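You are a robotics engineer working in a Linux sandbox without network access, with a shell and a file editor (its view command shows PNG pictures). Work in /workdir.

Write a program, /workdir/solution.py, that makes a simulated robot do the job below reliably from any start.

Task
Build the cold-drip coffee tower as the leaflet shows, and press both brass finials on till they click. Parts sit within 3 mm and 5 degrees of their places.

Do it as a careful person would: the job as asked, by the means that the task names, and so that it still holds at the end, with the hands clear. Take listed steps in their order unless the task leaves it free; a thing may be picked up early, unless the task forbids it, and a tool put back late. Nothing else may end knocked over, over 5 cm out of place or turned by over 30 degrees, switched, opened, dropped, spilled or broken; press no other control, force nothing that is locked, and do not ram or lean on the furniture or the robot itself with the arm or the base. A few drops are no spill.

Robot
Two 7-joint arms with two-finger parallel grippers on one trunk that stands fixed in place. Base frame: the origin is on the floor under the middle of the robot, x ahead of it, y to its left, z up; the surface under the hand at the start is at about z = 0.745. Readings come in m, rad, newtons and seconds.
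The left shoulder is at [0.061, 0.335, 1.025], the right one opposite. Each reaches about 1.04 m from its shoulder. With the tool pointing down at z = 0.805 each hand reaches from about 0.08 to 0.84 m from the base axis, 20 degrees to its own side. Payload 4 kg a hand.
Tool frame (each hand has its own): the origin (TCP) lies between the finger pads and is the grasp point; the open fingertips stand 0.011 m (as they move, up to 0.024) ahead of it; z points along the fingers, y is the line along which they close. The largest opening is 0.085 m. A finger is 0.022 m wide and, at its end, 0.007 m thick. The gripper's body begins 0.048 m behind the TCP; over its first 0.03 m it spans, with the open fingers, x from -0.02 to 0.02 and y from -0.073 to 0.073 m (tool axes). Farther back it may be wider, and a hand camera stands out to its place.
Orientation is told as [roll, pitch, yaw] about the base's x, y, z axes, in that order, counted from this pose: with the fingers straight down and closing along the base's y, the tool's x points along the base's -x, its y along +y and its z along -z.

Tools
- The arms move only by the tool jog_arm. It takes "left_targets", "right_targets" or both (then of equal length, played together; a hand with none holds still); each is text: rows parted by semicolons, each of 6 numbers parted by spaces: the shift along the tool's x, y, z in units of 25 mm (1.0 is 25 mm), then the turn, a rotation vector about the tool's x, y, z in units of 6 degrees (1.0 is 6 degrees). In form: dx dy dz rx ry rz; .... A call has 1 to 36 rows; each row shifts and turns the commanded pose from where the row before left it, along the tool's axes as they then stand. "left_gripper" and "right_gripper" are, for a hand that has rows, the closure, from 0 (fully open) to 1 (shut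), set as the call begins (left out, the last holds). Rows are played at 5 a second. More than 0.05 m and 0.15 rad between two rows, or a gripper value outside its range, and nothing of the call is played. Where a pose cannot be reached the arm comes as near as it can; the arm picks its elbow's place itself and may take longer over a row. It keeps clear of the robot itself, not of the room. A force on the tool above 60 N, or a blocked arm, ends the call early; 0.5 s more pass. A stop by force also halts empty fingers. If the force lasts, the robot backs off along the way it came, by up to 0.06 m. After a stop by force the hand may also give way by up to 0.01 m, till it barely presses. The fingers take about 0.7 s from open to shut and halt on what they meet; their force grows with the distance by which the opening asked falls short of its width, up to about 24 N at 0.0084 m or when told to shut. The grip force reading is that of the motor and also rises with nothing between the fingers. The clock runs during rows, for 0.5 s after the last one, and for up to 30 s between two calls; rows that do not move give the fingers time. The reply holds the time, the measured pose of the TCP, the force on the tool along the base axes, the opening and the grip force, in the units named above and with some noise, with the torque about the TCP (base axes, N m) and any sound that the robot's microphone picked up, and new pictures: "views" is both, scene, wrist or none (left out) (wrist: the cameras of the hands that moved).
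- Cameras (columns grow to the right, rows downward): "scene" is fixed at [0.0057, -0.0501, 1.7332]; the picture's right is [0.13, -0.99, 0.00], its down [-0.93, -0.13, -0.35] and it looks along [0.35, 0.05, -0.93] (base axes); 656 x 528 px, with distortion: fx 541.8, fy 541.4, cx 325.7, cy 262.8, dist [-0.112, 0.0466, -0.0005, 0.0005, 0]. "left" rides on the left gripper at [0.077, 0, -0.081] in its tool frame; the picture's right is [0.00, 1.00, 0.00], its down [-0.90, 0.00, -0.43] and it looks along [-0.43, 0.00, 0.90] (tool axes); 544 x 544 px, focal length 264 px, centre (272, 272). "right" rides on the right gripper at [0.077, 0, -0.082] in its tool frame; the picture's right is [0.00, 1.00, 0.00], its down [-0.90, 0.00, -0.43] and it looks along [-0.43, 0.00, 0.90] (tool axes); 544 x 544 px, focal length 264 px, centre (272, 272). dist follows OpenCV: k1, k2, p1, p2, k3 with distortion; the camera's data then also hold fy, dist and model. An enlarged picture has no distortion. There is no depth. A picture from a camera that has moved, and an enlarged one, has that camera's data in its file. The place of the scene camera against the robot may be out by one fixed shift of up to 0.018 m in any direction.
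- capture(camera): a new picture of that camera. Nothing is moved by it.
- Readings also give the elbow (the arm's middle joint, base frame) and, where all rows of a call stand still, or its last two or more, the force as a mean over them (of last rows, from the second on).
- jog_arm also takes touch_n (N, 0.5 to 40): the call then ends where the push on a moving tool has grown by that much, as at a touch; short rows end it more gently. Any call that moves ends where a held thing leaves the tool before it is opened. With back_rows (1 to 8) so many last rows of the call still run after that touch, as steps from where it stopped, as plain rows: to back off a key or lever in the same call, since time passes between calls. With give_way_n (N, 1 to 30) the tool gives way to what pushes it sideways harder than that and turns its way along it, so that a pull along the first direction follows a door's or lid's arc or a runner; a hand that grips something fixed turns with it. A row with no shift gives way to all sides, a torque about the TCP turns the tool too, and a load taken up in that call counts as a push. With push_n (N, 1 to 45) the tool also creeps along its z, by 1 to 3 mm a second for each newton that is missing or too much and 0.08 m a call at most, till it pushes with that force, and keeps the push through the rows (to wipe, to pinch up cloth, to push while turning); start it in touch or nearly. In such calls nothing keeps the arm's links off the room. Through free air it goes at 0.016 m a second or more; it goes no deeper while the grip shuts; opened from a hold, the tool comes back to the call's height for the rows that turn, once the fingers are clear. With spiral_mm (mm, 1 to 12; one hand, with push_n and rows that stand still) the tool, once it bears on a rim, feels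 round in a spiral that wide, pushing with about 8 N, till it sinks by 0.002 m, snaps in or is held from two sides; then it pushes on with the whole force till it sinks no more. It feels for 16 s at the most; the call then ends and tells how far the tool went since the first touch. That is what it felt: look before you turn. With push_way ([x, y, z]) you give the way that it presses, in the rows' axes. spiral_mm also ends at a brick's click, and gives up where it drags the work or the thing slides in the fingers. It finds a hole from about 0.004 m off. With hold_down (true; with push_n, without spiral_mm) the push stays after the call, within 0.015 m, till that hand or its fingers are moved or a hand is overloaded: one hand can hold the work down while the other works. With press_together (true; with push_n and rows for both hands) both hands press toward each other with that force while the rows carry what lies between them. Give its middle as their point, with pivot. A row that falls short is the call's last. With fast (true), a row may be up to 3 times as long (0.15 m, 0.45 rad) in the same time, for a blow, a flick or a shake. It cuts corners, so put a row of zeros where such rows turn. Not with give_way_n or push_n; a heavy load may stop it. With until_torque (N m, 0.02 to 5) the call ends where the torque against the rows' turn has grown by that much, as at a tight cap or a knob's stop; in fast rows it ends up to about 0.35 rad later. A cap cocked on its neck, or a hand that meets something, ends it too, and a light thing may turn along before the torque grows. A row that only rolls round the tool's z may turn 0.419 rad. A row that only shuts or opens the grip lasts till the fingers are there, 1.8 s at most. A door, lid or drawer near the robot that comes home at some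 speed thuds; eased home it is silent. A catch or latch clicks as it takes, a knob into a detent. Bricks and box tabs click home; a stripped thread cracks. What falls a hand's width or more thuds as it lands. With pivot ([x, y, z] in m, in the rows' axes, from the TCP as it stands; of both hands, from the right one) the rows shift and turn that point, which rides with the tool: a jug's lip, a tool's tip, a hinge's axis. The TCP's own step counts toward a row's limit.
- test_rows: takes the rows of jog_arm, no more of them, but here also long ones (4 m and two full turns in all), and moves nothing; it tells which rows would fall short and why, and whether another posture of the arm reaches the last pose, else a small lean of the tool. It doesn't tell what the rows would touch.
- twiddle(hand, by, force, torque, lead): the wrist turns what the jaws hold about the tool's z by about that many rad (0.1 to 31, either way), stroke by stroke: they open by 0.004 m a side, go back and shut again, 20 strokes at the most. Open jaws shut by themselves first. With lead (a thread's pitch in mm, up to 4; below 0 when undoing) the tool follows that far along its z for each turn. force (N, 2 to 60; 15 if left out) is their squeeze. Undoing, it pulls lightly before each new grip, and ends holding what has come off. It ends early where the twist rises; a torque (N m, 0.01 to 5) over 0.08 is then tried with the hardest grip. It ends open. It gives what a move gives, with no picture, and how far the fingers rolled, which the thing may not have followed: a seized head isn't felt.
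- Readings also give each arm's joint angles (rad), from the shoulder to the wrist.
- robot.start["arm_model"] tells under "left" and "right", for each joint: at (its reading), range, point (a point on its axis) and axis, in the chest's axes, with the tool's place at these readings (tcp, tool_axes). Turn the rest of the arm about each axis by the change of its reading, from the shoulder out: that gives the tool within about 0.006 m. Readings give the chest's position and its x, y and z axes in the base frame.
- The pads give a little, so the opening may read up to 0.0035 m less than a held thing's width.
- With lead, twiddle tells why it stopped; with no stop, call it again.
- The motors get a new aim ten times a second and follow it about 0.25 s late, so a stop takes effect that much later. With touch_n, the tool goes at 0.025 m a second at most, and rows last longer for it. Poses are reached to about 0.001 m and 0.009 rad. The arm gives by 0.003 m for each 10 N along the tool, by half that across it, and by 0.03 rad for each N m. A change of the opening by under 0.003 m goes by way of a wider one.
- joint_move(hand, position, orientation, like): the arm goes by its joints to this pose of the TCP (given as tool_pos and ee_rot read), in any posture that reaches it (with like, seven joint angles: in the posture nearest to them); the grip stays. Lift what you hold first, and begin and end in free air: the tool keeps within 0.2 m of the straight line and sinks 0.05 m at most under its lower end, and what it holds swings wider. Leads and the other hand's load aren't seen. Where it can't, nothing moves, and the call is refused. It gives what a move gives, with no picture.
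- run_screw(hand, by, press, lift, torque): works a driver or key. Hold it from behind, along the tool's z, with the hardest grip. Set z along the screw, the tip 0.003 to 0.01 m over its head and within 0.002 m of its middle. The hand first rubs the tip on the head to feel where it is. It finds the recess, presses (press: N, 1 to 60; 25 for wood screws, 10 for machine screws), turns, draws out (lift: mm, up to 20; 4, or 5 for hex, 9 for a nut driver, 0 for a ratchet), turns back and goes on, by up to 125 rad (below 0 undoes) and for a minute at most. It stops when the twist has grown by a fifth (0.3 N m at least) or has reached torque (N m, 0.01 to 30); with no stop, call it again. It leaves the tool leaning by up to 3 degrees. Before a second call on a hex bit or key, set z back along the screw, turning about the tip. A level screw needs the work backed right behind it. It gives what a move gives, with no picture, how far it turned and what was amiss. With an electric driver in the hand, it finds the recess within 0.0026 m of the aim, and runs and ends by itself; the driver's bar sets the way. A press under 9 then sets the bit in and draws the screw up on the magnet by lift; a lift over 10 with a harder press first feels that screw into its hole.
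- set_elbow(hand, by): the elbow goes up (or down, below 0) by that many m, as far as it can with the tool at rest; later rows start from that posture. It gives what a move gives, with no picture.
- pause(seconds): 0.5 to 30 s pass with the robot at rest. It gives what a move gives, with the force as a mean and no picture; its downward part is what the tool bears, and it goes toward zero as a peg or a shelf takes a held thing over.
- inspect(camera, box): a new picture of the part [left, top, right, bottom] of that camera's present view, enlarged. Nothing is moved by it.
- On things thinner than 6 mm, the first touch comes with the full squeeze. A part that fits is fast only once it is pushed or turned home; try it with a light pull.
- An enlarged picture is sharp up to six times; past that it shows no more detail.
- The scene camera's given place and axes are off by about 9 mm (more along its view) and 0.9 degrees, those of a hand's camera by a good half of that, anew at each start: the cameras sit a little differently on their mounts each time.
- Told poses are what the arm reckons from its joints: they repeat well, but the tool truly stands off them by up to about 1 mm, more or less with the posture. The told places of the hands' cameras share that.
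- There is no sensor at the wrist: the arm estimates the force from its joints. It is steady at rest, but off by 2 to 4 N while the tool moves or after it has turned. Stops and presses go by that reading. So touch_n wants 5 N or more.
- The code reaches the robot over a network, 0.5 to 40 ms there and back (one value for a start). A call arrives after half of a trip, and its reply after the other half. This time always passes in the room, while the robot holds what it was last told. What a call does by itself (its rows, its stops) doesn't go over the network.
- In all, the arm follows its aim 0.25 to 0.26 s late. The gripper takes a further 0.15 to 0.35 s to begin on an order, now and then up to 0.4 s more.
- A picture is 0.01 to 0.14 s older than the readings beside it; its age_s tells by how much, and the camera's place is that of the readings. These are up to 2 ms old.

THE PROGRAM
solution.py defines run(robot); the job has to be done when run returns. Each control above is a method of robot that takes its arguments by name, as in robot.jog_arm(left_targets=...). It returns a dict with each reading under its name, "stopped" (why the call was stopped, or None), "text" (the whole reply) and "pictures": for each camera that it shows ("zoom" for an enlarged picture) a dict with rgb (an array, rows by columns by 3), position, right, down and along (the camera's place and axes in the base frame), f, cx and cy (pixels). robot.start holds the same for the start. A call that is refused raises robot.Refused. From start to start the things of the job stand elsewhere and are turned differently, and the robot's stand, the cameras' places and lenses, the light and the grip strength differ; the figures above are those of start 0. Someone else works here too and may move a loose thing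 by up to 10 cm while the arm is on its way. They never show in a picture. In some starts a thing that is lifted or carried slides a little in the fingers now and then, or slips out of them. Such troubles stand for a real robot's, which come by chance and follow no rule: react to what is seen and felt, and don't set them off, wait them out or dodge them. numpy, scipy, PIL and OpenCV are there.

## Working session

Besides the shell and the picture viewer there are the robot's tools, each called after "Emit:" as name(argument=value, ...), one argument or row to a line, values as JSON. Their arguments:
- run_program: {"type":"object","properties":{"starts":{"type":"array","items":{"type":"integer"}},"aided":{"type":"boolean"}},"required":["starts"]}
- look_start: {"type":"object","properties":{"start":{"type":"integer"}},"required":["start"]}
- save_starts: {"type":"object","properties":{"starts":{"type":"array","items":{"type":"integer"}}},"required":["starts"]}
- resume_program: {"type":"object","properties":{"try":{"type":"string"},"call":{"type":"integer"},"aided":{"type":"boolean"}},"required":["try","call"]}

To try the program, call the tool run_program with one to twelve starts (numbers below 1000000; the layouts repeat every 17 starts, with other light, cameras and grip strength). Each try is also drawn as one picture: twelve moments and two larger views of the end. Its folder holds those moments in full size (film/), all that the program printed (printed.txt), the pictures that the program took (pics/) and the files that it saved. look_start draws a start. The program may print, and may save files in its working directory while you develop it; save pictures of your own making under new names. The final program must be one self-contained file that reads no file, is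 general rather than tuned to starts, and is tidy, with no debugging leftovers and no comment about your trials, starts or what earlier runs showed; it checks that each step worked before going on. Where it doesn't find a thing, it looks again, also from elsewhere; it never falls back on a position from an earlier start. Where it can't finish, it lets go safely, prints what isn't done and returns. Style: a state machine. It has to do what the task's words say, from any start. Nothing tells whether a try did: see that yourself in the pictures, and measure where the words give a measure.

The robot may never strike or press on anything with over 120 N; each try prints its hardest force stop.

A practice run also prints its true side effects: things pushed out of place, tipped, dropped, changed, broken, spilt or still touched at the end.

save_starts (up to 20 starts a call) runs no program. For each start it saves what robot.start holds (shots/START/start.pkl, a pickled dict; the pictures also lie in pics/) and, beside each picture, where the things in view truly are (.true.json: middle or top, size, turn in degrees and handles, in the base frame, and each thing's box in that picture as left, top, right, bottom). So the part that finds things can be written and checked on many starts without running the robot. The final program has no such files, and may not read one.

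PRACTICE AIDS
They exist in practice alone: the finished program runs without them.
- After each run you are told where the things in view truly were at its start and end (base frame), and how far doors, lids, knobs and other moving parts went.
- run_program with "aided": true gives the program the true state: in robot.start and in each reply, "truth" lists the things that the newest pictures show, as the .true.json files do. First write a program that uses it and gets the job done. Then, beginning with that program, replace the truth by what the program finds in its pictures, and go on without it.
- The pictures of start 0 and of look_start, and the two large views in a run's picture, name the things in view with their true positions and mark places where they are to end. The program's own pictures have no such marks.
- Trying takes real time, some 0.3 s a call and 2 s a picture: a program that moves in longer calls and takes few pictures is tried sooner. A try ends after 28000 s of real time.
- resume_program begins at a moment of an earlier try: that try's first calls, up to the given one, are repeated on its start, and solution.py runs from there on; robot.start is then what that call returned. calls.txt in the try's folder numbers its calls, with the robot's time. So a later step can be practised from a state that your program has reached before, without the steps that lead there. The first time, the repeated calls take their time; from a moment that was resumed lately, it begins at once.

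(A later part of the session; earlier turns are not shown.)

Emit:
run_program(
  starts=[142,143,144,145,146,147,148,149,150,151],
)

```text
start 142: the program ran to its end; ended at 1133 s after 651 calls; force stops 0; side effects: none; picture: runs/035_start142/film.png
truly, at the start (base frame, m): carafe middle [0.439, 0.306, 0.795], turned -56.0 degrees; long dark pillar middle [0.54, 0.145, 0.832], turned -90.0 degrees; short pale pillar middle [0.54, -0.235, 0.82], turned -90.0 degrees; tower shelf middle [0.335, 0.05, 0.774], turned -90.0 degrees; long dark pillar middle [0.54, 0.085, 0.832], turned -90.0 degrees; short pale pillar middle [0.54, -0.295, 0.82], turned -90.0 degrees; tower shelf middle [0.335, -0.2, 0.774], turned -90.0 degrees; short brew cylinder middle [0.418, 0.164, 0.794], turned -153.0 degrees; drip spreader middle [0.351, 0.249, 0.77], turned -69.0 degrees; tall water tank middle [0.423, -0.354, 0.816], turned -70.0 degrees; tank lid middle [0.346, -0.458, 0.754], turned 6.0 degrees; drip valve rod middle [0.335, -0.365, 0.816], turned -90.0 degrees; brass finial middle [0.463, -0.449, 0.757], turned 177.0 degrees; brass finial middle [0.599, -0.452, 0.757], turned 150.0 degrees; slate foot middle [0.495, -0.075, 0.775], turned -90.0 degrees; beige parts board middle [0.435, -0.075, 0.8], turned -90.0 degrees
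truly, at the end (base frame, m): carafe middle [0.496, -0.074, 0.827], turned 44.0 degrees; long dark pillar middle [0.495, -0.15, 0.852], turned -120.0 degrees; short pale pillar middle [0.495, -0.15, 0.975], turned -105.0 degrees; tower shelf middle [0.495, -0.075, 0.907], turned -90.0 degrees; long dark pillar middle [0.495, 0.0, 0.852], turned 120.0 degrees; short pale pillar middle [0.495, 0.0, 0.975], turned 150.0 degrees; tower shelf middle [0.496, -0.076, 1.017], turned 90.0 degrees; short brew cylinder middle [0.496, -0.076, 0.925], turned -137.0 degrees; drip spreader middle [0.496, -0.076, 0.968], turned 82.0 degrees; tall water tank middle [0.496, -0.076, 1.057], turned 125.0 degrees; tank lid middle [0.495, -0.075, 1.119], turned -54.0 degrees; drip valve rod middle [0.494, -0.075, 1.09], turned -150.0 degrees; brass finial middle [0.495, -0.15, 1.035], turned 178.0 degrees; brass finial middle [0.495, 0.0, 1.035], turned 15.0 degrees
Setback: the fingers did not close on the tank lid
The tower is built and both finials clicked.

start 143: the program ran to its end; ended at 954 s after 526 calls; force stops 0; side effects: none; picture: runs/035_start143/film.png
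truly, at the start (base frame, m): carafe middle [0.472, 0.263, 0.807], turned 38.0 degrees; long dark pillar middle [0.49, 0.145, 0.832], turned -90.0 degrees; short pale pillar middle [0.49, -0.235, 0.82], turned -90.0 degrees; tower shelf middle [0.285, 0.05, 0.774], turned -90.0 degrees; long dark pillar middle [0.49, 0.085, 0.832], turned -90.0 degrees; short pale pillar middle [0.49, -0.295, 0.82], turned -90.0 degrees; tower shelf middle [0.285, -0.2, 0.774], turned -90.0 degrees; short brew cylinder middle [0.316, 0.269, 0.794], turned 59.0 degrees; drip spreader middle [0.409, 0.14, 0.77], turned -112.0 degrees; tall water tank middle [0.575, -0.367, 0.804], turned 146.0 degrees; tank lid middle [0.401, -0.457, 0.754], turned -19.0 degrees; drip valve rod middle [0.285, -0.365, 0.816], turned -90.0 degrees; brass finial middle [0.369, -0.339, 0.769], turned 46.0 degrees; brass finial middle [0.3, -0.469, 0.757], turned 154.0 degrees; slate foot middle [0.445, -0.075, 0.775], turned -90.0 degrees; drip tower leaflet middle [0.694, 0.179, 0.878], turned -102.0 degrees
truly, at the end (base frame, m): carafe middle [0.446, -0.075, 0.827], turned 143.0 degrees; long dark pillar middle [0.445, -0.15, 0.852], turned -106.0 degrees; short pale pillar middle [0.445, -0.15, 0.975], turned -60.0 degrees; tower shelf middle [0.445, -0.075, 0.907], turned -90.0 degrees; long dark pillar middle [0.445, 0.0, 0.852], turned 121.0 degrees; short pale pillar middle [0.445, 0.0, 0.975], turned -89.0 degrees; tower shelf middle [0.445, -0.075, 1.017], turned -90.0 degrees; short brew cylinder middle [0.445, -0.075, 0.925], turned 89.0 degrees; drip spreader middle [0.445, -0.076, 0.968], turned 69.0 degrees; tall water tank middle [0.444, -0.074, 1.057], turned -154.0 degrees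; tank lid middle [0.445, -0.075, 1.119], turned -47.0 degrees; drip valve rod middle [0.445, -0.075, 1.09], turned -135.0 degrees; brass finial middle [0.445, 0.0, 1.035], turned -133.0 degrees; brass finial middle [0.445, -0.15, 1.035], turned 95.0 degrees; drip tower leaflet middle [0.694, 0.179, 0.878], turned -102.0 degrees
The tower is built and both finials clicked.

start 144: the program ran to its end; ended at 1074 s after 613 calls; force stops 0; side effects: none; picture: runs/035_start144/film.png
truly, at the start (base frame, m): carafe middle [0.547, 0.311, 0.795], turned 39.0 degrees; long dark pillar middle [0.54, 0.145, 0.832], turned -90.0 degrees; short pale pillar middle [0.54, -0.235, 0.82], turned -90.0 degrees; tower shelf middle [0.335, 0.05, 0.774], turned -90.0 degrees; long dark pillar middle [0.54, 0.085, 0.832], turned -90.0 degrees; short pale pillar middle [0.54, -0.295, 0.82], turned -90.0 degrees; tower shelf middle [0.335, -0.2, 0.774], turned -90.0 degrees; short brew cylinder middle [0.403, 0.32, 0.77], turned -158.0 degrees; drip spreader middle [0.454, 0.148, 0.77], turned 143.0 degrees; tall water tank middle [0.573, -0.466, 0.804], turned -76.0 degrees; tank lid middle [0.639, -0.148, 0.754], turned -170.0 degrees; drip valve rod middle [0.335, -0.365, 0.816], turned -90.0 degrees; brass finial middle [0.447, -0.414, 0.769], turned -114.0 degrees; brass finial middle [0.613, -0.219, 0.757], turned -123.0 degrees; slate foot middle [0.495, -0.075, 0.775], turned -90.0 degrees; beige parts board middle [0.435, -0.075, 0.8], turned -90.0 degrees
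truly, at the end (base frame, m): carafe middle [0.496, -0.074, 0.827], turned 129.0 degrees; long dark pillar middle [0.495, -0.15, 0.852], turned -105.0 degrees; short pale pillar middle [0.495, -0.15, 0.975], turned -105.0 degrees; tower shelf middle [0.495, -0.075, 0.907], turned -90.0 degrees; long dark pillar middle [0.495, 0.0, 0.852], turned 137.0 degrees; short pale pillar middle [0.495, 0.0, 0.975], turned 180.0 degrees; tower shelf middle [0.496, -0.075, 1.017], turned 90.0 degrees; short brew cylinder middle [0.495, -0.075, 0.925], turned 79.0 degrees; drip spreader middle [0.495, -0.074, 0.968], turned 129.0 degrees; tall water tank middle [0.495, -0.074, 1.057], turned 134.0 degrees; tank lid middle [0.496, -0.074, 1.119], turned 160.0 degrees; drip valve rod middle [0.496, -0.074, 1.09], turned -154.0 degrees; brass finial middle [0.495, -0.15, 1.035], turned -71.0 degrees; brass finial middle [0.495, 0.0, 1.035], turned -167.0 degrees
Setback: the brass finial slipped out of the fingers
The tower is built and both finials clicked.

start 145: the program ran to its end; ended at 1937 s after 1228 calls; force stops 0; side effects: none; picture: runs/035_start145/film.png
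truly, at the start (base frame, m): carafe middle [0.437, 0.078, 0.807], turned 8.0 degrees; long dark pillar middle [0.54, 0.145, 0.832], turned -90.0 degrees; short pale pillar middle [0.54, -0.235, 0.82], turned -90.0 degrees; tower shelf middle [0.335, 0.05, 0.774], turned -90.0 degrees; long dark pillar middle [0.54, 0.085, 0.832], turned -90.0 degrees; short pale pillar middle [0.54, -0.295, 0.82], turned -90.0 degrees; tower shelf middle [0.335, -0.2, 0.774], turned -90.0 degrees; short brew cylinder middle [0.522, 0.291, 0.782], turned -108.0 degrees; drip spreader middle [0.335, 0.231, 0.77], turned 77.0 degrees; tall water tank middle [0.677, -0.439, 0.774], turned 67.0 degrees; tank lid middle [0.468, -0.411, 0.766], turned 76.0 degrees; drip valve rod middle [0.335, -0.365, 0.816], turned -90.0 degrees; brass finial middle [0.266, -0.26, 0.756], turned 92.0 degrees; brass finial middle [0.457, -0.216, 0.769], turned 73.0 degrees; slate foot middle [0.495, -0.075, 0.775], turned -90.0 degrees; beige parts board middle [0.435, -0.075, 0.8], turned -90.0 degrees
truly, at the end (base frame, m): carafe middle [0.495, -0.074, 0.827], turned 143.0 degrees; long dark pillar middle [0.495, -0.15, 0.852], turned -45.0 degrees; short pale pillar middle [0.495, -0.15, 0.975], turned -105.0 degrees; tower shelf middle [0.496, -0.076, 0.907], turned -90.0 degrees; long dark pillar middle [0.495, 0.0, 0.852], turned 135.0 degrees; short pale pillar middle [0.495, -0.001, 0.975], turned 176.0 degrees; tower shelf middle [0.496, -0.075, 1.017], turned 90.0 degrees; short brew cylinder middle [0.495, -0.076, 0.925], turned -123.0 degrees; drip spreader middle [0.495, -0.075, 0.968], turned 137.0 degrees; tall water tank middle [0.496, -0.074, 1.057], turned 71.0 degrees; drip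 valve rod middle [0.263, -0.315, 0.755], turned -40.0 degrees; brass finial middle [0.495, -0.15, 1.035], turned -100.0 degrees; brass finial middle [0.495, -0.001, 1.035], turned 73.0 degrees
Setback: the right arm was stopped on its way: stopped in row 8 (right hand): the held thing left the tool; the commanded pose is now the measured one
Setback: the right arm was stopped on its way: stopped in row 7 (right hand): the held thing left the tool; the commanded pose is now the measured one
Setback: no grasp reaches the drip valve rod
Setback: no grasp reaches the drip valve rod
Setback: no grasp reaches the drip valve rod
Setback: no grasp reaches the drip valve rod
Setback: no grasp reaches the drip valve rod
Setback: no grasp reaches the drip valve rod
Setback: no grasp reaches the drip valve rod
Setback: no grasp reaches the drip valve rod
Not done: drip valve rod

start 146: the program ran to its end; ended at 1664 s after 1054 calls; force stops 0; side effects: tower tank broken; picture: runs/035_start146/film.png
truly, at the start (base frame, m): carafe middle [0.53, 0.465, 0.775], turned -176.0 degrees; long dark pillar middle [0.54, 0.245, 0.832], turned -90.0 degrees; short pale pillar middle [0.54, -0.135, 0.82], turned -90.0 degrees; tower shelf middle [0.335, 0.15, 0.774], turned -90.0 degrees; long dark pillar middle [0.54, 0.185, 0.832], turned -90.0 degrees; short pale pillar middle [0.54, -0.195, 0.82], turned -90.0 degrees; tower shelf middle [0.335, -0.1, 0.774], turned -90.0 degrees; short brew cylinder middle [0.454, 0.357, 0.794], turned 17.0 degrees; drip spreader middle [0.41, 0.214, 0.77], turned 162.0 degrees; tall water tank middle [0.301, -0.429, 0.775], turned -175.0 degrees; tank lid middle [0.631, -0.229, 0.754], turned 148.0 degrees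; drip valve rod middle [0.335, -0.265, 0.816], turned -90.0 degrees; brass finial middle [0.618, -0.009, 0.757], turned 78.0 degrees; brass finial middle [0.392, 0.017, 0.769], turned 131.0 degrees; slate foot middle [0.495, 0.025, 0.775], turned -90.0 degrees; beige parts board middle [0.435, 0.025, 0.8], turned -90.0 degrees
truly, at the end (base frame, m): carafe middle [0.494, 0.026, 0.827], turned 138.0 degrees; long dark pillar middle [0.495, -0.049, 0.852], turned 15.0 degrees; short pale pillar middle [0.495, -0.049, 0.975], turned -90.0 degrees; tower shelf middle [0.495, 0.026, 1.017], turned -90.0 degrees; long dark pillar middle [0.495, 0.1, 0.852], turned 149.0 degrees; short pale pillar middle [0.495, 0.1, 0.975], turned -123.0 degrees; tower shelf middle [0.495, 0.025, 0.907], turned -90.0 degrees; short brew cylinder middle [0.495, 0.025, 0.925], turned -148.0 degrees; drip spreader middle [0.494, 0.024, 0.968], turned 102.0 degrees; tall water tank middle [-8.029, 5.874, -59.998], turned 139.0 degrees; tank lid middle [0.631, -0.229, 0.754], turned 148.0 degrees; drip valve rod middle [0.335, -0.265, 0.816], turned -90.0 degrees; brass finial middle [0.495, -0.049, 1.035], turned 34.0 degrees; brass finial middle [0.495, 0.1, 1.035], turned -109.0 degrees; drip tower leaflet middle [0.737, 0.272, 0.878], turned -82.0 degrees
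Setback: the brass finial slipped out of the fingers
Setback: the tall water tank is no longer where it was
Setback: the tall water tank is no longer where it was
Not found: tall water tank
Setback: the tall water tank is not in sight
Setback: the tall water tank is no longer where it was
Not done: tall water tank, tank lid, drip valve rod

start 147: the program ran to its end; ended at 945 s after 520 calls; force stops 0; side effects: none; picture: runs/035_start147/film.png
truly, at the start (base frame, m): carafe middle [0.417, 0.208, 0.807], turned 167.0 degrees; long dark pillar middle [0.59, 0.145, 0.832], turned -90.0 degrees; short pale pillar middle [0.59, -0.235, 0.82], turned -90.0 degrees; tower shelf middle [0.385, 0.05, 0.774], turned -90.0 degrees; long dark pillar middle [0.59, 0.085, 0.832], turned -90.0 degrees; short pale pillar middle [0.59, -0.295, 0.82], turned -90.0 degrees; tower shelf middle [0.385, -0.2, 0.774], turned -90.0 degrees; short brew cylinder middle [0.553, 0.311, 0.782], turned 156.0 degrees; drip spreader middle [0.683, -0.11, 0.758], turned -165.0 degrees; tall water tank middle [0.396, -0.459, 0.804], turned -53.0 degrees; tank lid middle [0.494, -0.46, 0.754], turned 177.0 degrees; drip valve rod middle [0.385, -0.365, 0.816], turned -90.0 degrees; brass finial middle [0.453, -0.183, 0.769], turned -24.0 degrees; brass finial middle [0.652, -0.291, 0.756], turned -94.0 degrees; slate foot middle [0.545, -0.075, 0.775], turned -90.0 degrees; beige parts board middle [0.485, -0.075, 0.8], turned -90.0 degrees
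truly, at the end (base frame, m): carafe middle [0.546, -0.075, 0.827], turned 47.0 degrees; long dark pillar middle [0.545, -0.15, 0.852], turned -106.0 degrees; short pale pillar middle [0.545, -0.15, 0.975], turned -105.0 degrees; tower shelf middle [0.546, -0.075, 0.907], turned -90.0 degrees; long dark pillar middle [0.545, 0.0, 0.852], turned 164.0 degrees; short pale pillar middle [0.545, -0.001, 0.975], turned -164.0 degrees; tower shelf middle [0.545, -0.075, 1.017], turned -90.0 degrees; short brew cylinder middle [0.546, -0.075, 0.925], turned 156.0 degrees; drip spreader middle [0.546, -0.074, 0.968], turned 135.0 degrees; tall water tank middle [0.545, -0.075, 1.057], turned 126.0 degrees; tank lid middle [0.544, -0.075, 1.119], turned -48.0 degrees; drip valve rod middle [0.545, -0.076, 1.09], turned 45.0 degrees; brass finial middle [0.545, -0.001, 1.035], turned -54.0 degrees; brass finial middle [0.545, -0.15, 1.035], turned -38.0 degrees
The tower is built and both finials clicked.

start 148: the program ran to its end; ended at 983 s after 543 calls; force stops 0; side effects: none; picture: runs/035_start148/film.png
truly, at the start (base frame, m): carafe middle [0.424, 0.46, 0.795], turned 70.0 degrees; long dark pillar middle [0.54, 0.295, 0.832], turned -90.0 degrees; short pale pillar middle [0.54, -0.085, 0.82], turned -90.0 degrees; tower shelf middle [0.335, 0.2, 0.774], turned -90.0 degrees; long dark pillar middle [0.54, 0.235, 0.832], turned -90.0 degrees; short pale pillar middle [0.54, -0.145, 0.82], turned -90.0 degrees; tower shelf middle [0.335, -0.05, 0.774], turned -90.0 degrees; short brew cylinder middle [0.338, 0.391, 0.794], turned 13.0 degrees; drip spreader middle [0.561, 0.356, 0.77], turned -73.0 degrees; tall water tank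 middle [0.627, -0.076, 0.804], turned 87.0 degrees; tank lid middle [0.447, -0.244, 0.766], turned -55.0 degrees; drip valve rod middle [0.335, -0.215, 0.816], turned -90.0 degrees; brass finial middle [0.585, -0.303, 0.757], turned 11.0 degrees; brass finial middle [0.409, -0.323, 0.757], turned 17.0 degrees; slate foot middle [0.495, 0.075, 0.775], turned -90.0 degrees; beige parts board middle [0.435, 0.075, 0.8], turned -90.0 degrees
truly, at the end (base frame, m): carafe middle [0.496, 0.075, 0.827], turned -34.0 degrees; long dark pillar middle [0.495, 0.0, 0.852], turned 30.0 degrees; short pale pillar middle [0.495, 0.001, 0.975], turned -90.0 degrees; tower shelf middle [0.495, 0.075, 1.017], turned 90.0 degrees; long dark pillar middle [0.495, 0.15, 0.852], turned 150.0 degrees; short pale pillar middle [0.495, 0.15, 0.975], turned -120.0 degrees; tower shelf middle [0.495, 0.075, 0.907], turned 90.0 degrees; short brew cylinder middle [0.495, 0.075, 0.925], turned 42.0 degrees; drip spreader middle [0.494, 0.075, 0.968], turned -103.0 degrees; tall water tank middle [0.494, 0.075, 1.057], turned -18.0 degrees; tank lid middle [0.495, 0.075, 1.119], turned -102.0 degrees; drip valve rod middle [0.496, 0.074, 1.09], turned 61.0 degrees; brass finial middle [0.495, 0.15, 1.035], turned 131.0 degrees; brass finial middle [0.495, 0.001, 1.035], turned -163.0 degrees; drip tower leaflet middle [0.758, 0.338, 0.878], turned -99.0 degrees
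The tower is built and both finials clicked.

start 149: the program ran to its end; ended at 1053 s after 483 calls; force stops 0; side effects: none; picture: runs/035_start149/film.png
truly, at the start (base frame, m): carafe middle [0.319, 0.202, 0.807], turned -99.0 degrees; long dark pillar middle [0.49, 0.145, 0.832], turned -90.0 degrees; short pale pillar middle [0.49, -0.235, 0.82], turned -90.0 degrees; tower shelf middle [0.285, 0.05, 0.774], turned -90.0 degrees; long dark pillar middle [0.49, 0.085, 0.832], turned -90.0 degrees; short pale pillar middle [0.49, -0.295, 0.82], turned -90.0 degrees; tower shelf middle [0.285, -0.2, 0.774], turned -90.0 degrees; short brew cylinder middle [0.364, 0.301, 0.782], turned -176.0 degrees; drip spreader middle [0.434, 0.075, 0.77], turned -169.0 degrees; tall water tank middle [0.384, -0.3, 0.816], turned -113.0 degrees; tank lid middle [0.395, -0.439, 0.762], turned 44.0 degrees; drip valve rod middle [0.285, -0.365, 0.816], turned -90.0 degrees; brass finial middle [0.571, -0.147, 0.757], turned -65.0 degrees; brass finial middle [0.552, -0.34, 0.757], turned -98.0 degrees; slate foot middle [0.445, -0.075, 0.775], turned -90.0 degrees; beige parts board middle [0.385, -0.075, 0.8], turned -90.0 degrees
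truly, at the end (base frame, m): carafe middle [0.445, -0.075, 0.827], turned -39.0 degrees; long dark pillar middle [0.445, -0.15, 0.852], turned -105.0 degrees; short pale pillar middle [0.446, -0.15, 0.975], turned -120.0 degrees; tower shelf middle [0.446, -0.075, 0.907], turned -90.0 degrees; long dark pillar middle [0.445, 0.0, 0.852], turned 120.0 degrees; short pale pillar middle [0.446, 0.0, 0.975], turned 134.0 degrees; tower shelf middle [0.445, -0.074, 1.017], turned -90.0 degrees; short brew cylinder middle [0.445, -0.076, 0.925], turned -147.0 degrees; drip spreader middle [0.446, -0.075, 0.968], turned 162.0 degrees; tall water tank middle [0.384, -0.3, 0.816], turned -113.0 degrees; tank lid middle [0.395, -0.439, 0.762], turned 44.0 degrees; drip valve rod middle [0.285, -0.365, 0.816], turned -90.0 degrees; brass finial middle [0.571, -0.147, 0.757], turned -65.0 degrees; brass finial middle [0.446, 0.0, 1.035], turned 66.0 degrees
Not done: brass finial, tall water tank, tank lid, drip valve rod

start 150: the program ran to its end; ended at 1000 s after 552 calls; force stops 0; side effects: none; picture: runs/035_start150/film.png
truly, at the start (base frame, m): carafe middle [0.486, 0.296, 0.807], turned 113.0 degrees; long dark pillar middle [0.49, 0.195, 0.832], turned -90.0 degrees; short pale pillar middle [0.49, -0.185, 0.82], turned -90.0 degrees; tower shelf middle [0.285, 0.1, 0.774], turned -90.0 degrees; long dark pillar middle [0.49, 0.135, 0.832], turned -90.0 degrees; short pale pillar middle [0.49, -0.245, 0.82], turned -90.0 degrees; tower shelf middle [0.285, -0.15, 0.774], turned -90.0 degrees; short brew cylinder middle [0.272, 0.261, 0.794], turned -131.0 degrees; drip spreader middle [0.416, 0.164, 0.77], turned 116.0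 degrees; tall water tank middle [0.389, -0.327, 0.816], turned 68.0 degrees; tank lid middle [0.582, -0.233, 0.754], turned 104.0 degrees; drip valve rod middle [0.285, -0.315, 0.816], turned -90.0 degrees; brass finial middle [0.557, -0.041, 0.757], turned -117.0 degrees; brass finial middle [0.252, -0.302, 0.769], turned 88.0 degrees; slate foot middle [0.445, -0.025, 0.775], turned -90.0 degrees; beige parts board middle [0.385, -0.025, 0.8], turned -90.0 degrees
truly, at the end (base frame, m): carafe middle [0.445, -0.025, 0.827], turned -112.0 degrees; long dark pillar middle [0.445, -0.1, 0.852], turned 135.0 degrees; short pale pillar middle [0.446, -0.1, 0.975], turned -120.0 degrees; tower shelf middle [0.446, -0.025, 0.907], turned -90.0 degrees; long dark pillar middle [0.445, 0.05, 0.852], turned 135.0 degrees; short pale pillar middle [0.445, 0.05, 0.975], turned 135.0 degrees; tower shelf middle [0.446, -0.025, 1.017], turned -90.0 degrees; short brew cylinder middle [0.446, -0.025, 0.925], turned -131.0 degrees; drip spreader middle [0.446, -0.025, 0.968], turned -3.0 degrees; tall water tank middle [0.446, -0.026, 1.057], turned 83.0 degrees; tank lid middle [0.446, -0.025, 1.119], turned 59.0 degrees; drip valve rod middle [0.445, -0.025, 1.09], turned -150.0 degrees; brass finial middle [0.445, 0.05, 1.035], turned -162.0 degrees; brass finial middle [0.446, -0.1, 1.035], turned -2.0 degrees; drip tower leaflet middle [0.68, 0.256, 0.878], turned -84.0 degrees
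The tower is built and both finials clicked.

start 151: the program ran to its end; ended at 1012 s after 543 calls; force stops 0; side effects: none; picture: runs/035_start151/film.png
truly, at the start (base frame, m): carafe middle [0.376, 0.22, 0.807], turned 152.0 degrees; long dark pillar middle [0.59, 0.145, 0.832], turned -90.0 degrees; short pale pillar middle [0.59, -0.235, 0.82], turned -90.0 degrees; tower shelf middle [0.385, 0.05, 0.774], turned -90.0 degrees; long dark pillar middle [0.59, 0.085, 0.832], turned -90.0 degrees; short pale pillar middle [0.59, -0.295, 0.82], turned -90.0 degrees; tower shelf middle [0.385, -0.2, 0.774], turned -90.0 degrees; short brew cylinder middle [0.607, 0.23, 0.794], turned -121.0 degrees; drip spreader middle [0.47, 0.121, 0.77], turned 10.0 degrees; tall water tank middle [0.525, -0.47, 0.804], turned -174.0 degrees; tank lid middle [0.466, -0.358, 0.766], turned 89.0 degrees; drip valve rod middle [0.385, -0.365, 0.816], turned -90.0 degrees; brass finial middle [0.676, -0.225, 0.757], turned -159.0 degrees; brass finial middle [0.394, -0.404, 0.769], turned 143.0 degrees; slate foot middle [0.545, -0.075, 0.775], turned -90.0 degrees; beige parts board middle [0.485, -0.075, 0.8], turned -90.0 degrees
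truly, at the end (base frame, m): carafe middle [0.544, -0.075, 0.827], turned 4.0 degrees; long dark pillar middle [0.545, -0.15, 0.852], turned -105.0 degrees; short pale pillar middle [0.545, -0.15, 0.975], turned -120.0 degrees; tower shelf middle [0.546, -0.075, 0.907], turned -90.0 degrees; long dark pillar middle [0.545, 0.0, 0.852], turned 164.0 degrees; short pale pillar middle [0.545, 0.0, 0.975], turned 151.0 degrees; tower shelf middle [0.545, -0.075, 1.017], turned 90.0 degrees; short brew cylinder middle [0.545, -0.076, 0.925], turned -120.0 degrees; drip spreader middle [0.545, -0.076, 0.968], turned 40.0 degrees; tall water tank middle [0.546, -0.074, 1.057], turned -40.0 degrees; tank lid middle [0.546, -0.074, 1.119], turned -106.0 degrees; drip valve rod middle [0.546, -0.074, 1.09], turned 46.0 degrees; brass finial middle [0.545, 0.0, 1.035], turned 157.0 degrees; brass finial middle [0.545, -0.15, 1.035], turned 112.0 degrees
The tower is built and both finials clicked.
```

```bash
cd /workdir
for s in 146 149 145; do echo == $s; ls runs/035_start$s/film | tr '\n' ' '; echo; ls runs/035_start$s/pics | grep png | sed 's/_zoom.png//' | sort -n | tail -n +70 | head -90 | tr '\n' ' '; echo; done; cat mont.py; cat runs/035_start149/pics/$(ls runs/035_start149/pics | grep json | tail -1)
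```

```text
== 146
00_0s.png 01_45s.png 02_90s.png 03_162s.png 04_228s.png 05_356s.png 06_527s.png 07_816s.png 08_961s.png 09_1148s.png 10_1438s.png 11_1664s.png 
328 334 340 341 345 354 356 361 369 370 378 389 391 397 404 405 410 434 437 445 448 455 459 463 467 474 478 482 485 494 495 504 514 516 522 532 533 544 545 553 556 564 568 575 579 585 589 596 600 604 607 615 621 624 629 635 643 646 651 657 665 673 683 684 693 696 705 709 716 720 725 729 736 740 744 747 755 760 763 768 774 782 785 790 796 805 812 819 827 830 
== 149
00_0s.png 01_32s.png 02_69s.png 03_94s.png 04_163s.png 05_206s.png 06_295s.png 07_372s.png 08_556s.png 09_690s.png 10_966s.png 11_1053s.png 
355 360 372 373 377 385 387 393 404 405 410 411 415 426 428 435 442 443 451 456 457 462 463 468 473 474 479 480 484 493 494 499 500 508 514 515 520 521 529 
== 145
00_0s.png 01_54s.png 02_91s.png 03_192s.png 04_310s.png 05_435s.png 06_699s.png 07_913s.png 08_1125s.png 09_1384s.png 10_1618s.png 11_1937s.png 
332 337 346 348 353 364 365 369 380 382 387 395 396 400 407 409 415 424 425 429 442 444 449 455 456 461 467 469 476 487 488 500 501 508 522 525 529 531 535 537 541 543 547 549 553 555 560 562 566 568 578 580 595 598 607 610 617 620 623 626 632 635 640 644 654 655 661 678 680 686 696 697 704 723 725 730 735 736 741 750 752 757 762 763 772 791 795 803 806 812 
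import sys
from PIL import Image, ImageDraw
def mont(fs,out,cols=3,w=656,h=528,label=True):
    rows=(len(fs)+cols-1)//cols
    W=Image.new('RGB',(w*cols,h*rows))
    for j,f in enumerate(fs):
        im=Image.open(f).convert('RGB') if isinstance(f,str) else Image.fromarray(f)
        s=min(w/im.width,h/im.height); im=im.resize((int(im.width*s),int(im.height*s)),Image.LANCZOS)
        if label and isinstance(f,str): ImageDraw.Draw(im).text((3,3),f.split('/')[-1],fill=(255,255,0))
        W.paste(im,((j%cols)*w,(j//cols)*h))
    W.save(out)
if __name__=='__main__':
    cols,w,h=map(int,sys.argv[1:4]); mont(sys.argv[4:],'/tmp/m.png',cols,w,h)
{"position": [0.6221, -0.3107, 0.8204], "right": [-0.954, -0.2998, -0.0008], "down": [-0.1007, 0.3183, 0.9426], "along": [-0.2824, 0.8993, -0.3339], "f": 1158.7, "cx": 232.5, "cy": 364.1, "age_s": 0.103}
```

View /workdir/runs/035_start146/film.png

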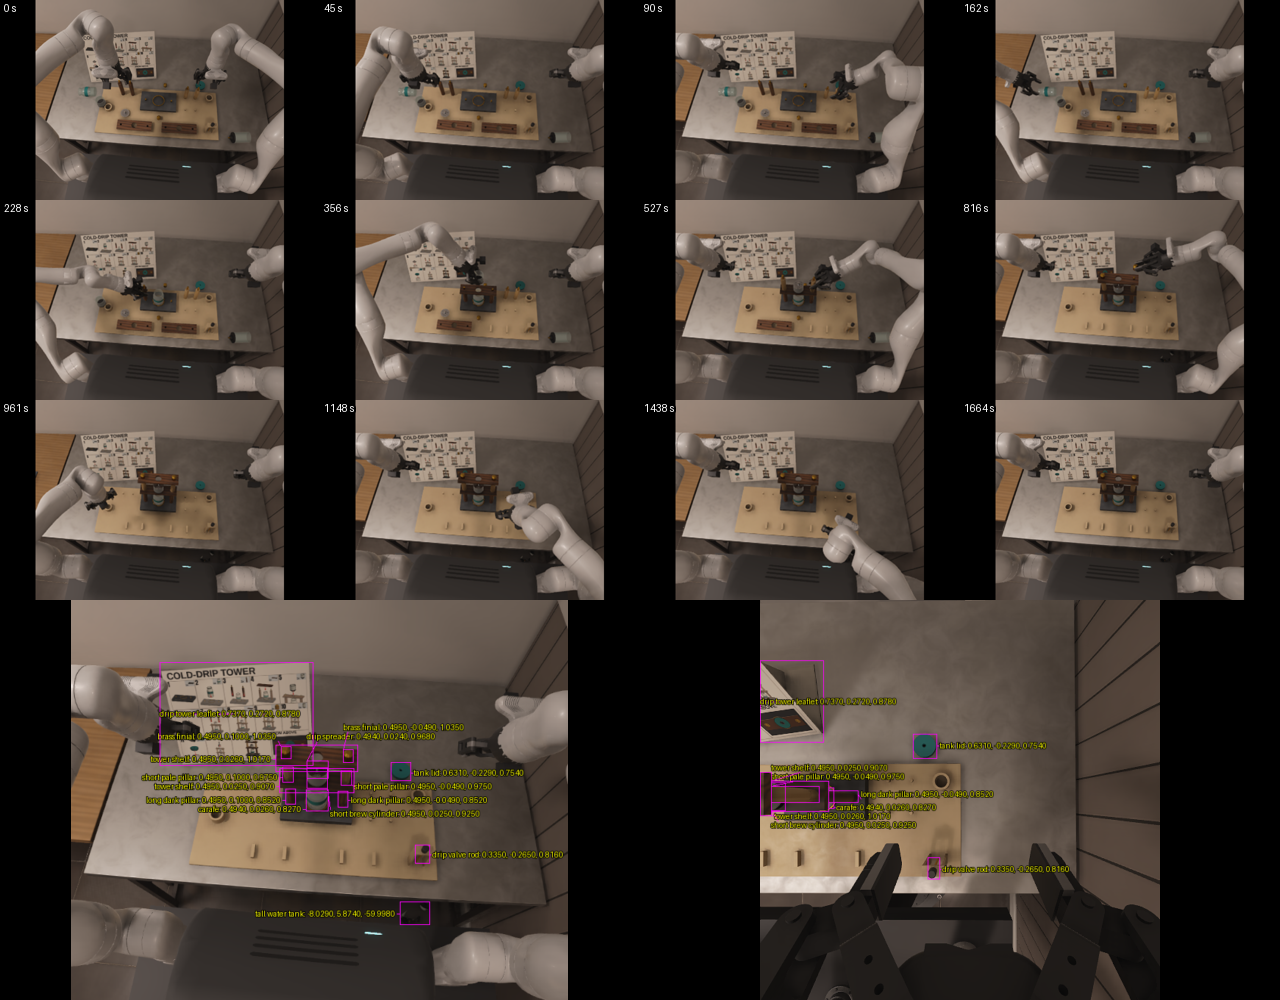

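View /workdir/runs/035_start149/film.png

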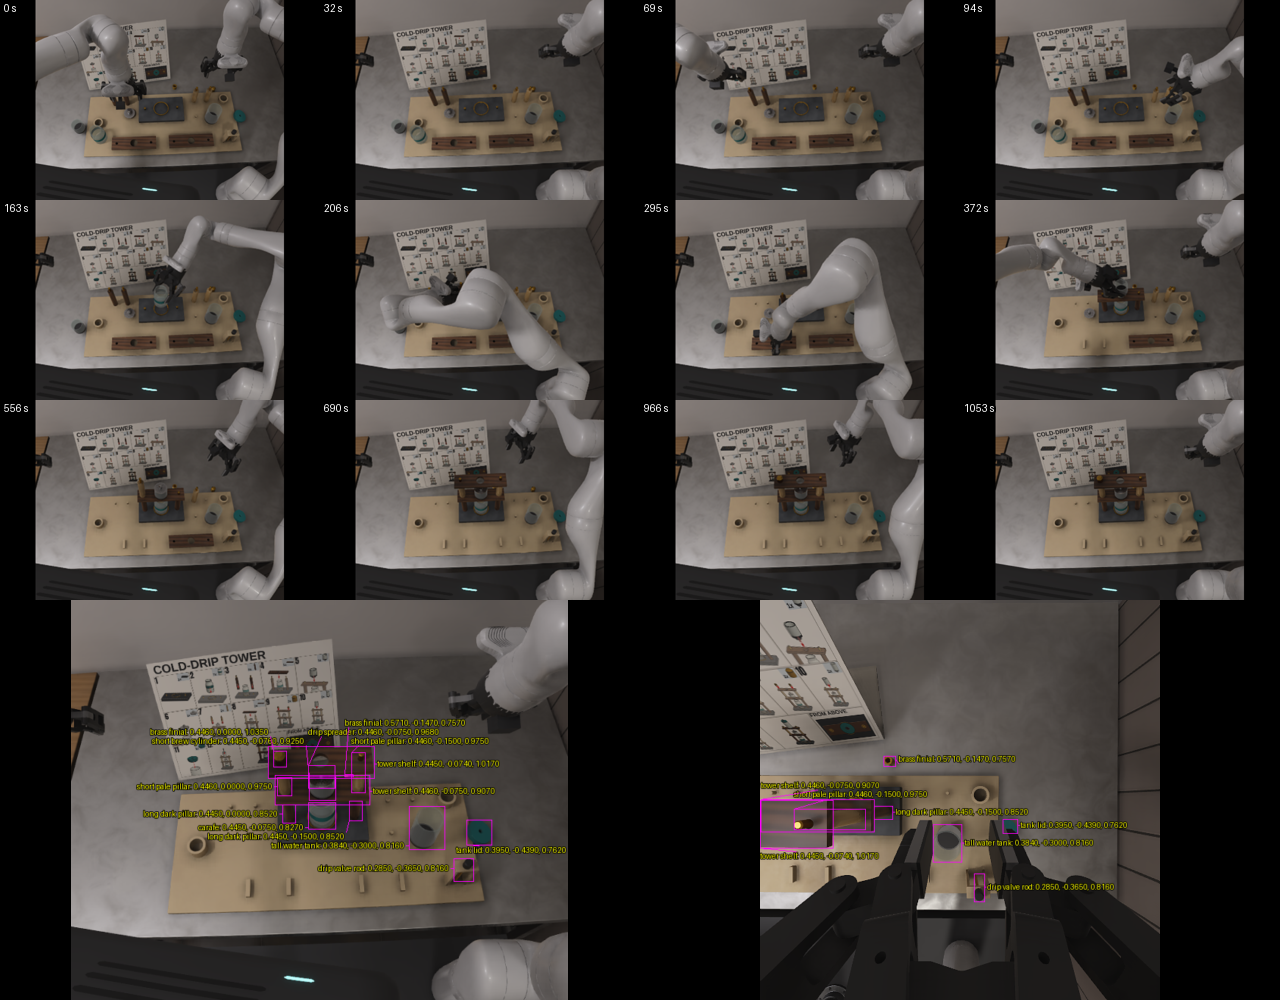

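```bash
cd /workdir && P=runs/035_start149/pics; python3 mont.py 6 210 210 $(for n in 442 443 451 456 457 462 463 468 473 474 479 480 484 493 494 499 500 508 514 515 520 521 529; do echo $P/${n}_zoom.png; done); cp /tmp/m.png /tmp/m149.png; P=runs/035_start146/pics; python3 mont.py 5 256 256 $(for n in 389 391 397 404 405 410 434 437 445 448 455 459 463 467 474 478 482 485 494 495; do echo $P/${n}_zoom.png; done); cp /tmp/m.png /tmp/m146.png; for n in 389 391 397 404 405 410 434 437 445 448; do echo $n $(cut -c1-130 $P/${n}_zoom.json); done; awk '{printf "%s:%s:%s ", $1,$2,substr($4,1,4)}' runs/035_start146/calls.txt | tr ' ' '\n' | sed -n 350,420p | tr '\n' ' '
```

```text
389 {"position": [0.4885, 0.1239, 1.2435], "right": [0.9647, 0.2633, 0.0044], "down": [0.2629, -0.9619, -0.075], "along": [-0.0156, 0.
391 {"position": [0.4878, 0.1254, 1.182], "right": [0.9648, 0.2629, -0.004], "down": [0.2618, -0.9621, -0.0771], "along": [-0.0242, 0.
397 {"position": [0.4964, 0.0957, 1.2147], "right": [0.9649, 0.2626, -0.0038], "down": [0.2614, -0.962, -0.0789], "along": [-0.0243, 0
404 {"position": [0.6315, -0.0579, 1.0526], "right": [0.9642, 0.2649, 0.0009], "down": [0.2635, -0.9592, 0.1023], "along": [0.028, -0.
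405 {"position": [0.6315, -0.0578, 1.0525], "right": [0.9642, 0.2651, 0.0007], "down": [0.2636, -0.9592, 0.1023], "along": [0.0278, -0
410 {"position": [0.6221, -0.0149, 0.9368], "right": [0.8639, 0.5037, -0.0026], "down": [0.502, -0.8616, -0.0754], "along": [-0.0401,
434 {"position": [0.3901, 0.316, 1.1588], "right": [-0.9402, -0.3408, 0.0014], "down": [-0.2809, 0.7727, -0.5692], "along": [0.193, -0
437 {"position": [0.4278, 0.2759, 1.2086], "right": [-0.966, -0.2584, -0.0003], "down": [-0.2344, 0.8769, -0.4196], "along": [0.1087,
445 {"position": [0.3411, -0.1009, 1.2485], "right": [0.641, -0.7675, 0.0034], "down": [-0.7422, -0.621, -0.2519], "along": [0.1955, 0
448 {"position": [0.3951, -0.1456, 1.2486], "right": [0.868, -0.4965, 0.0007], "down": [-0.4808, -0.8409, -0.2483], "along": [0.1238,
350:638.0:jog_ 351:638.9:jog_ 352:640.6:jog_ 353:642.5:jog_ 354:642.5:insp 355:650.6:jog_ 356:651.0:test 357:652.8:jog_ 358:654.5:jog_ 359:656.4:jog_ 360:656.4:insp 361:656.8:insp 362:659.0:jog_ 363:659.1:test 364:660.8:jog_ 365:662.1:jog_ 366:662.1:insp 367:667.8:jog_ 368:670.0:jog_ 369:671.7:jog_ 370:674.9:test 371:676.6:jog_ 372:678.3:jog_ 373:680.5:jog_ 374:681.1:join 375:681.3:test 376:683.0:jog_ 377:684.9:jog_ 378:687.2:jog_ 379:689.0:jog_ 380:692.2:jog_ 381:692.3:test 382:694.1:jog_ 383:695.8:jog_ 384:697.5:jog_ 385:698.7:join 386:698.8:test 387:700.6:jog_ 388:702.7:jog_ 389:702.7:insp 390:702.9:test 391:704.2:jog_ 392:704.2:insp 393:704.3:test 394:706.0:jog_ 395:707.8:jog_ 396:709.3:jog_ 397:709.4:test 398:711.1:jog_ 399:712.5:jog_ 400:712.5:insp 401:712.7:test 402:714.3:jog_ 403:714.4:insp 404:717.7:test 405:720.5:jog_ 406:722.1:join 407:722.3:test 408:724.0:jog_ 409:724.0:insp 410:724.1:test 411:726.0:jog_ 412:727.7:jog_ 413:727.8:insp 414:728.0:test 415:730.3:jog_ 416:732.0:jog_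 417:732.1:insp 418:732.4:test 419:734.2:jog_ 420:735.5:jog_ 
```

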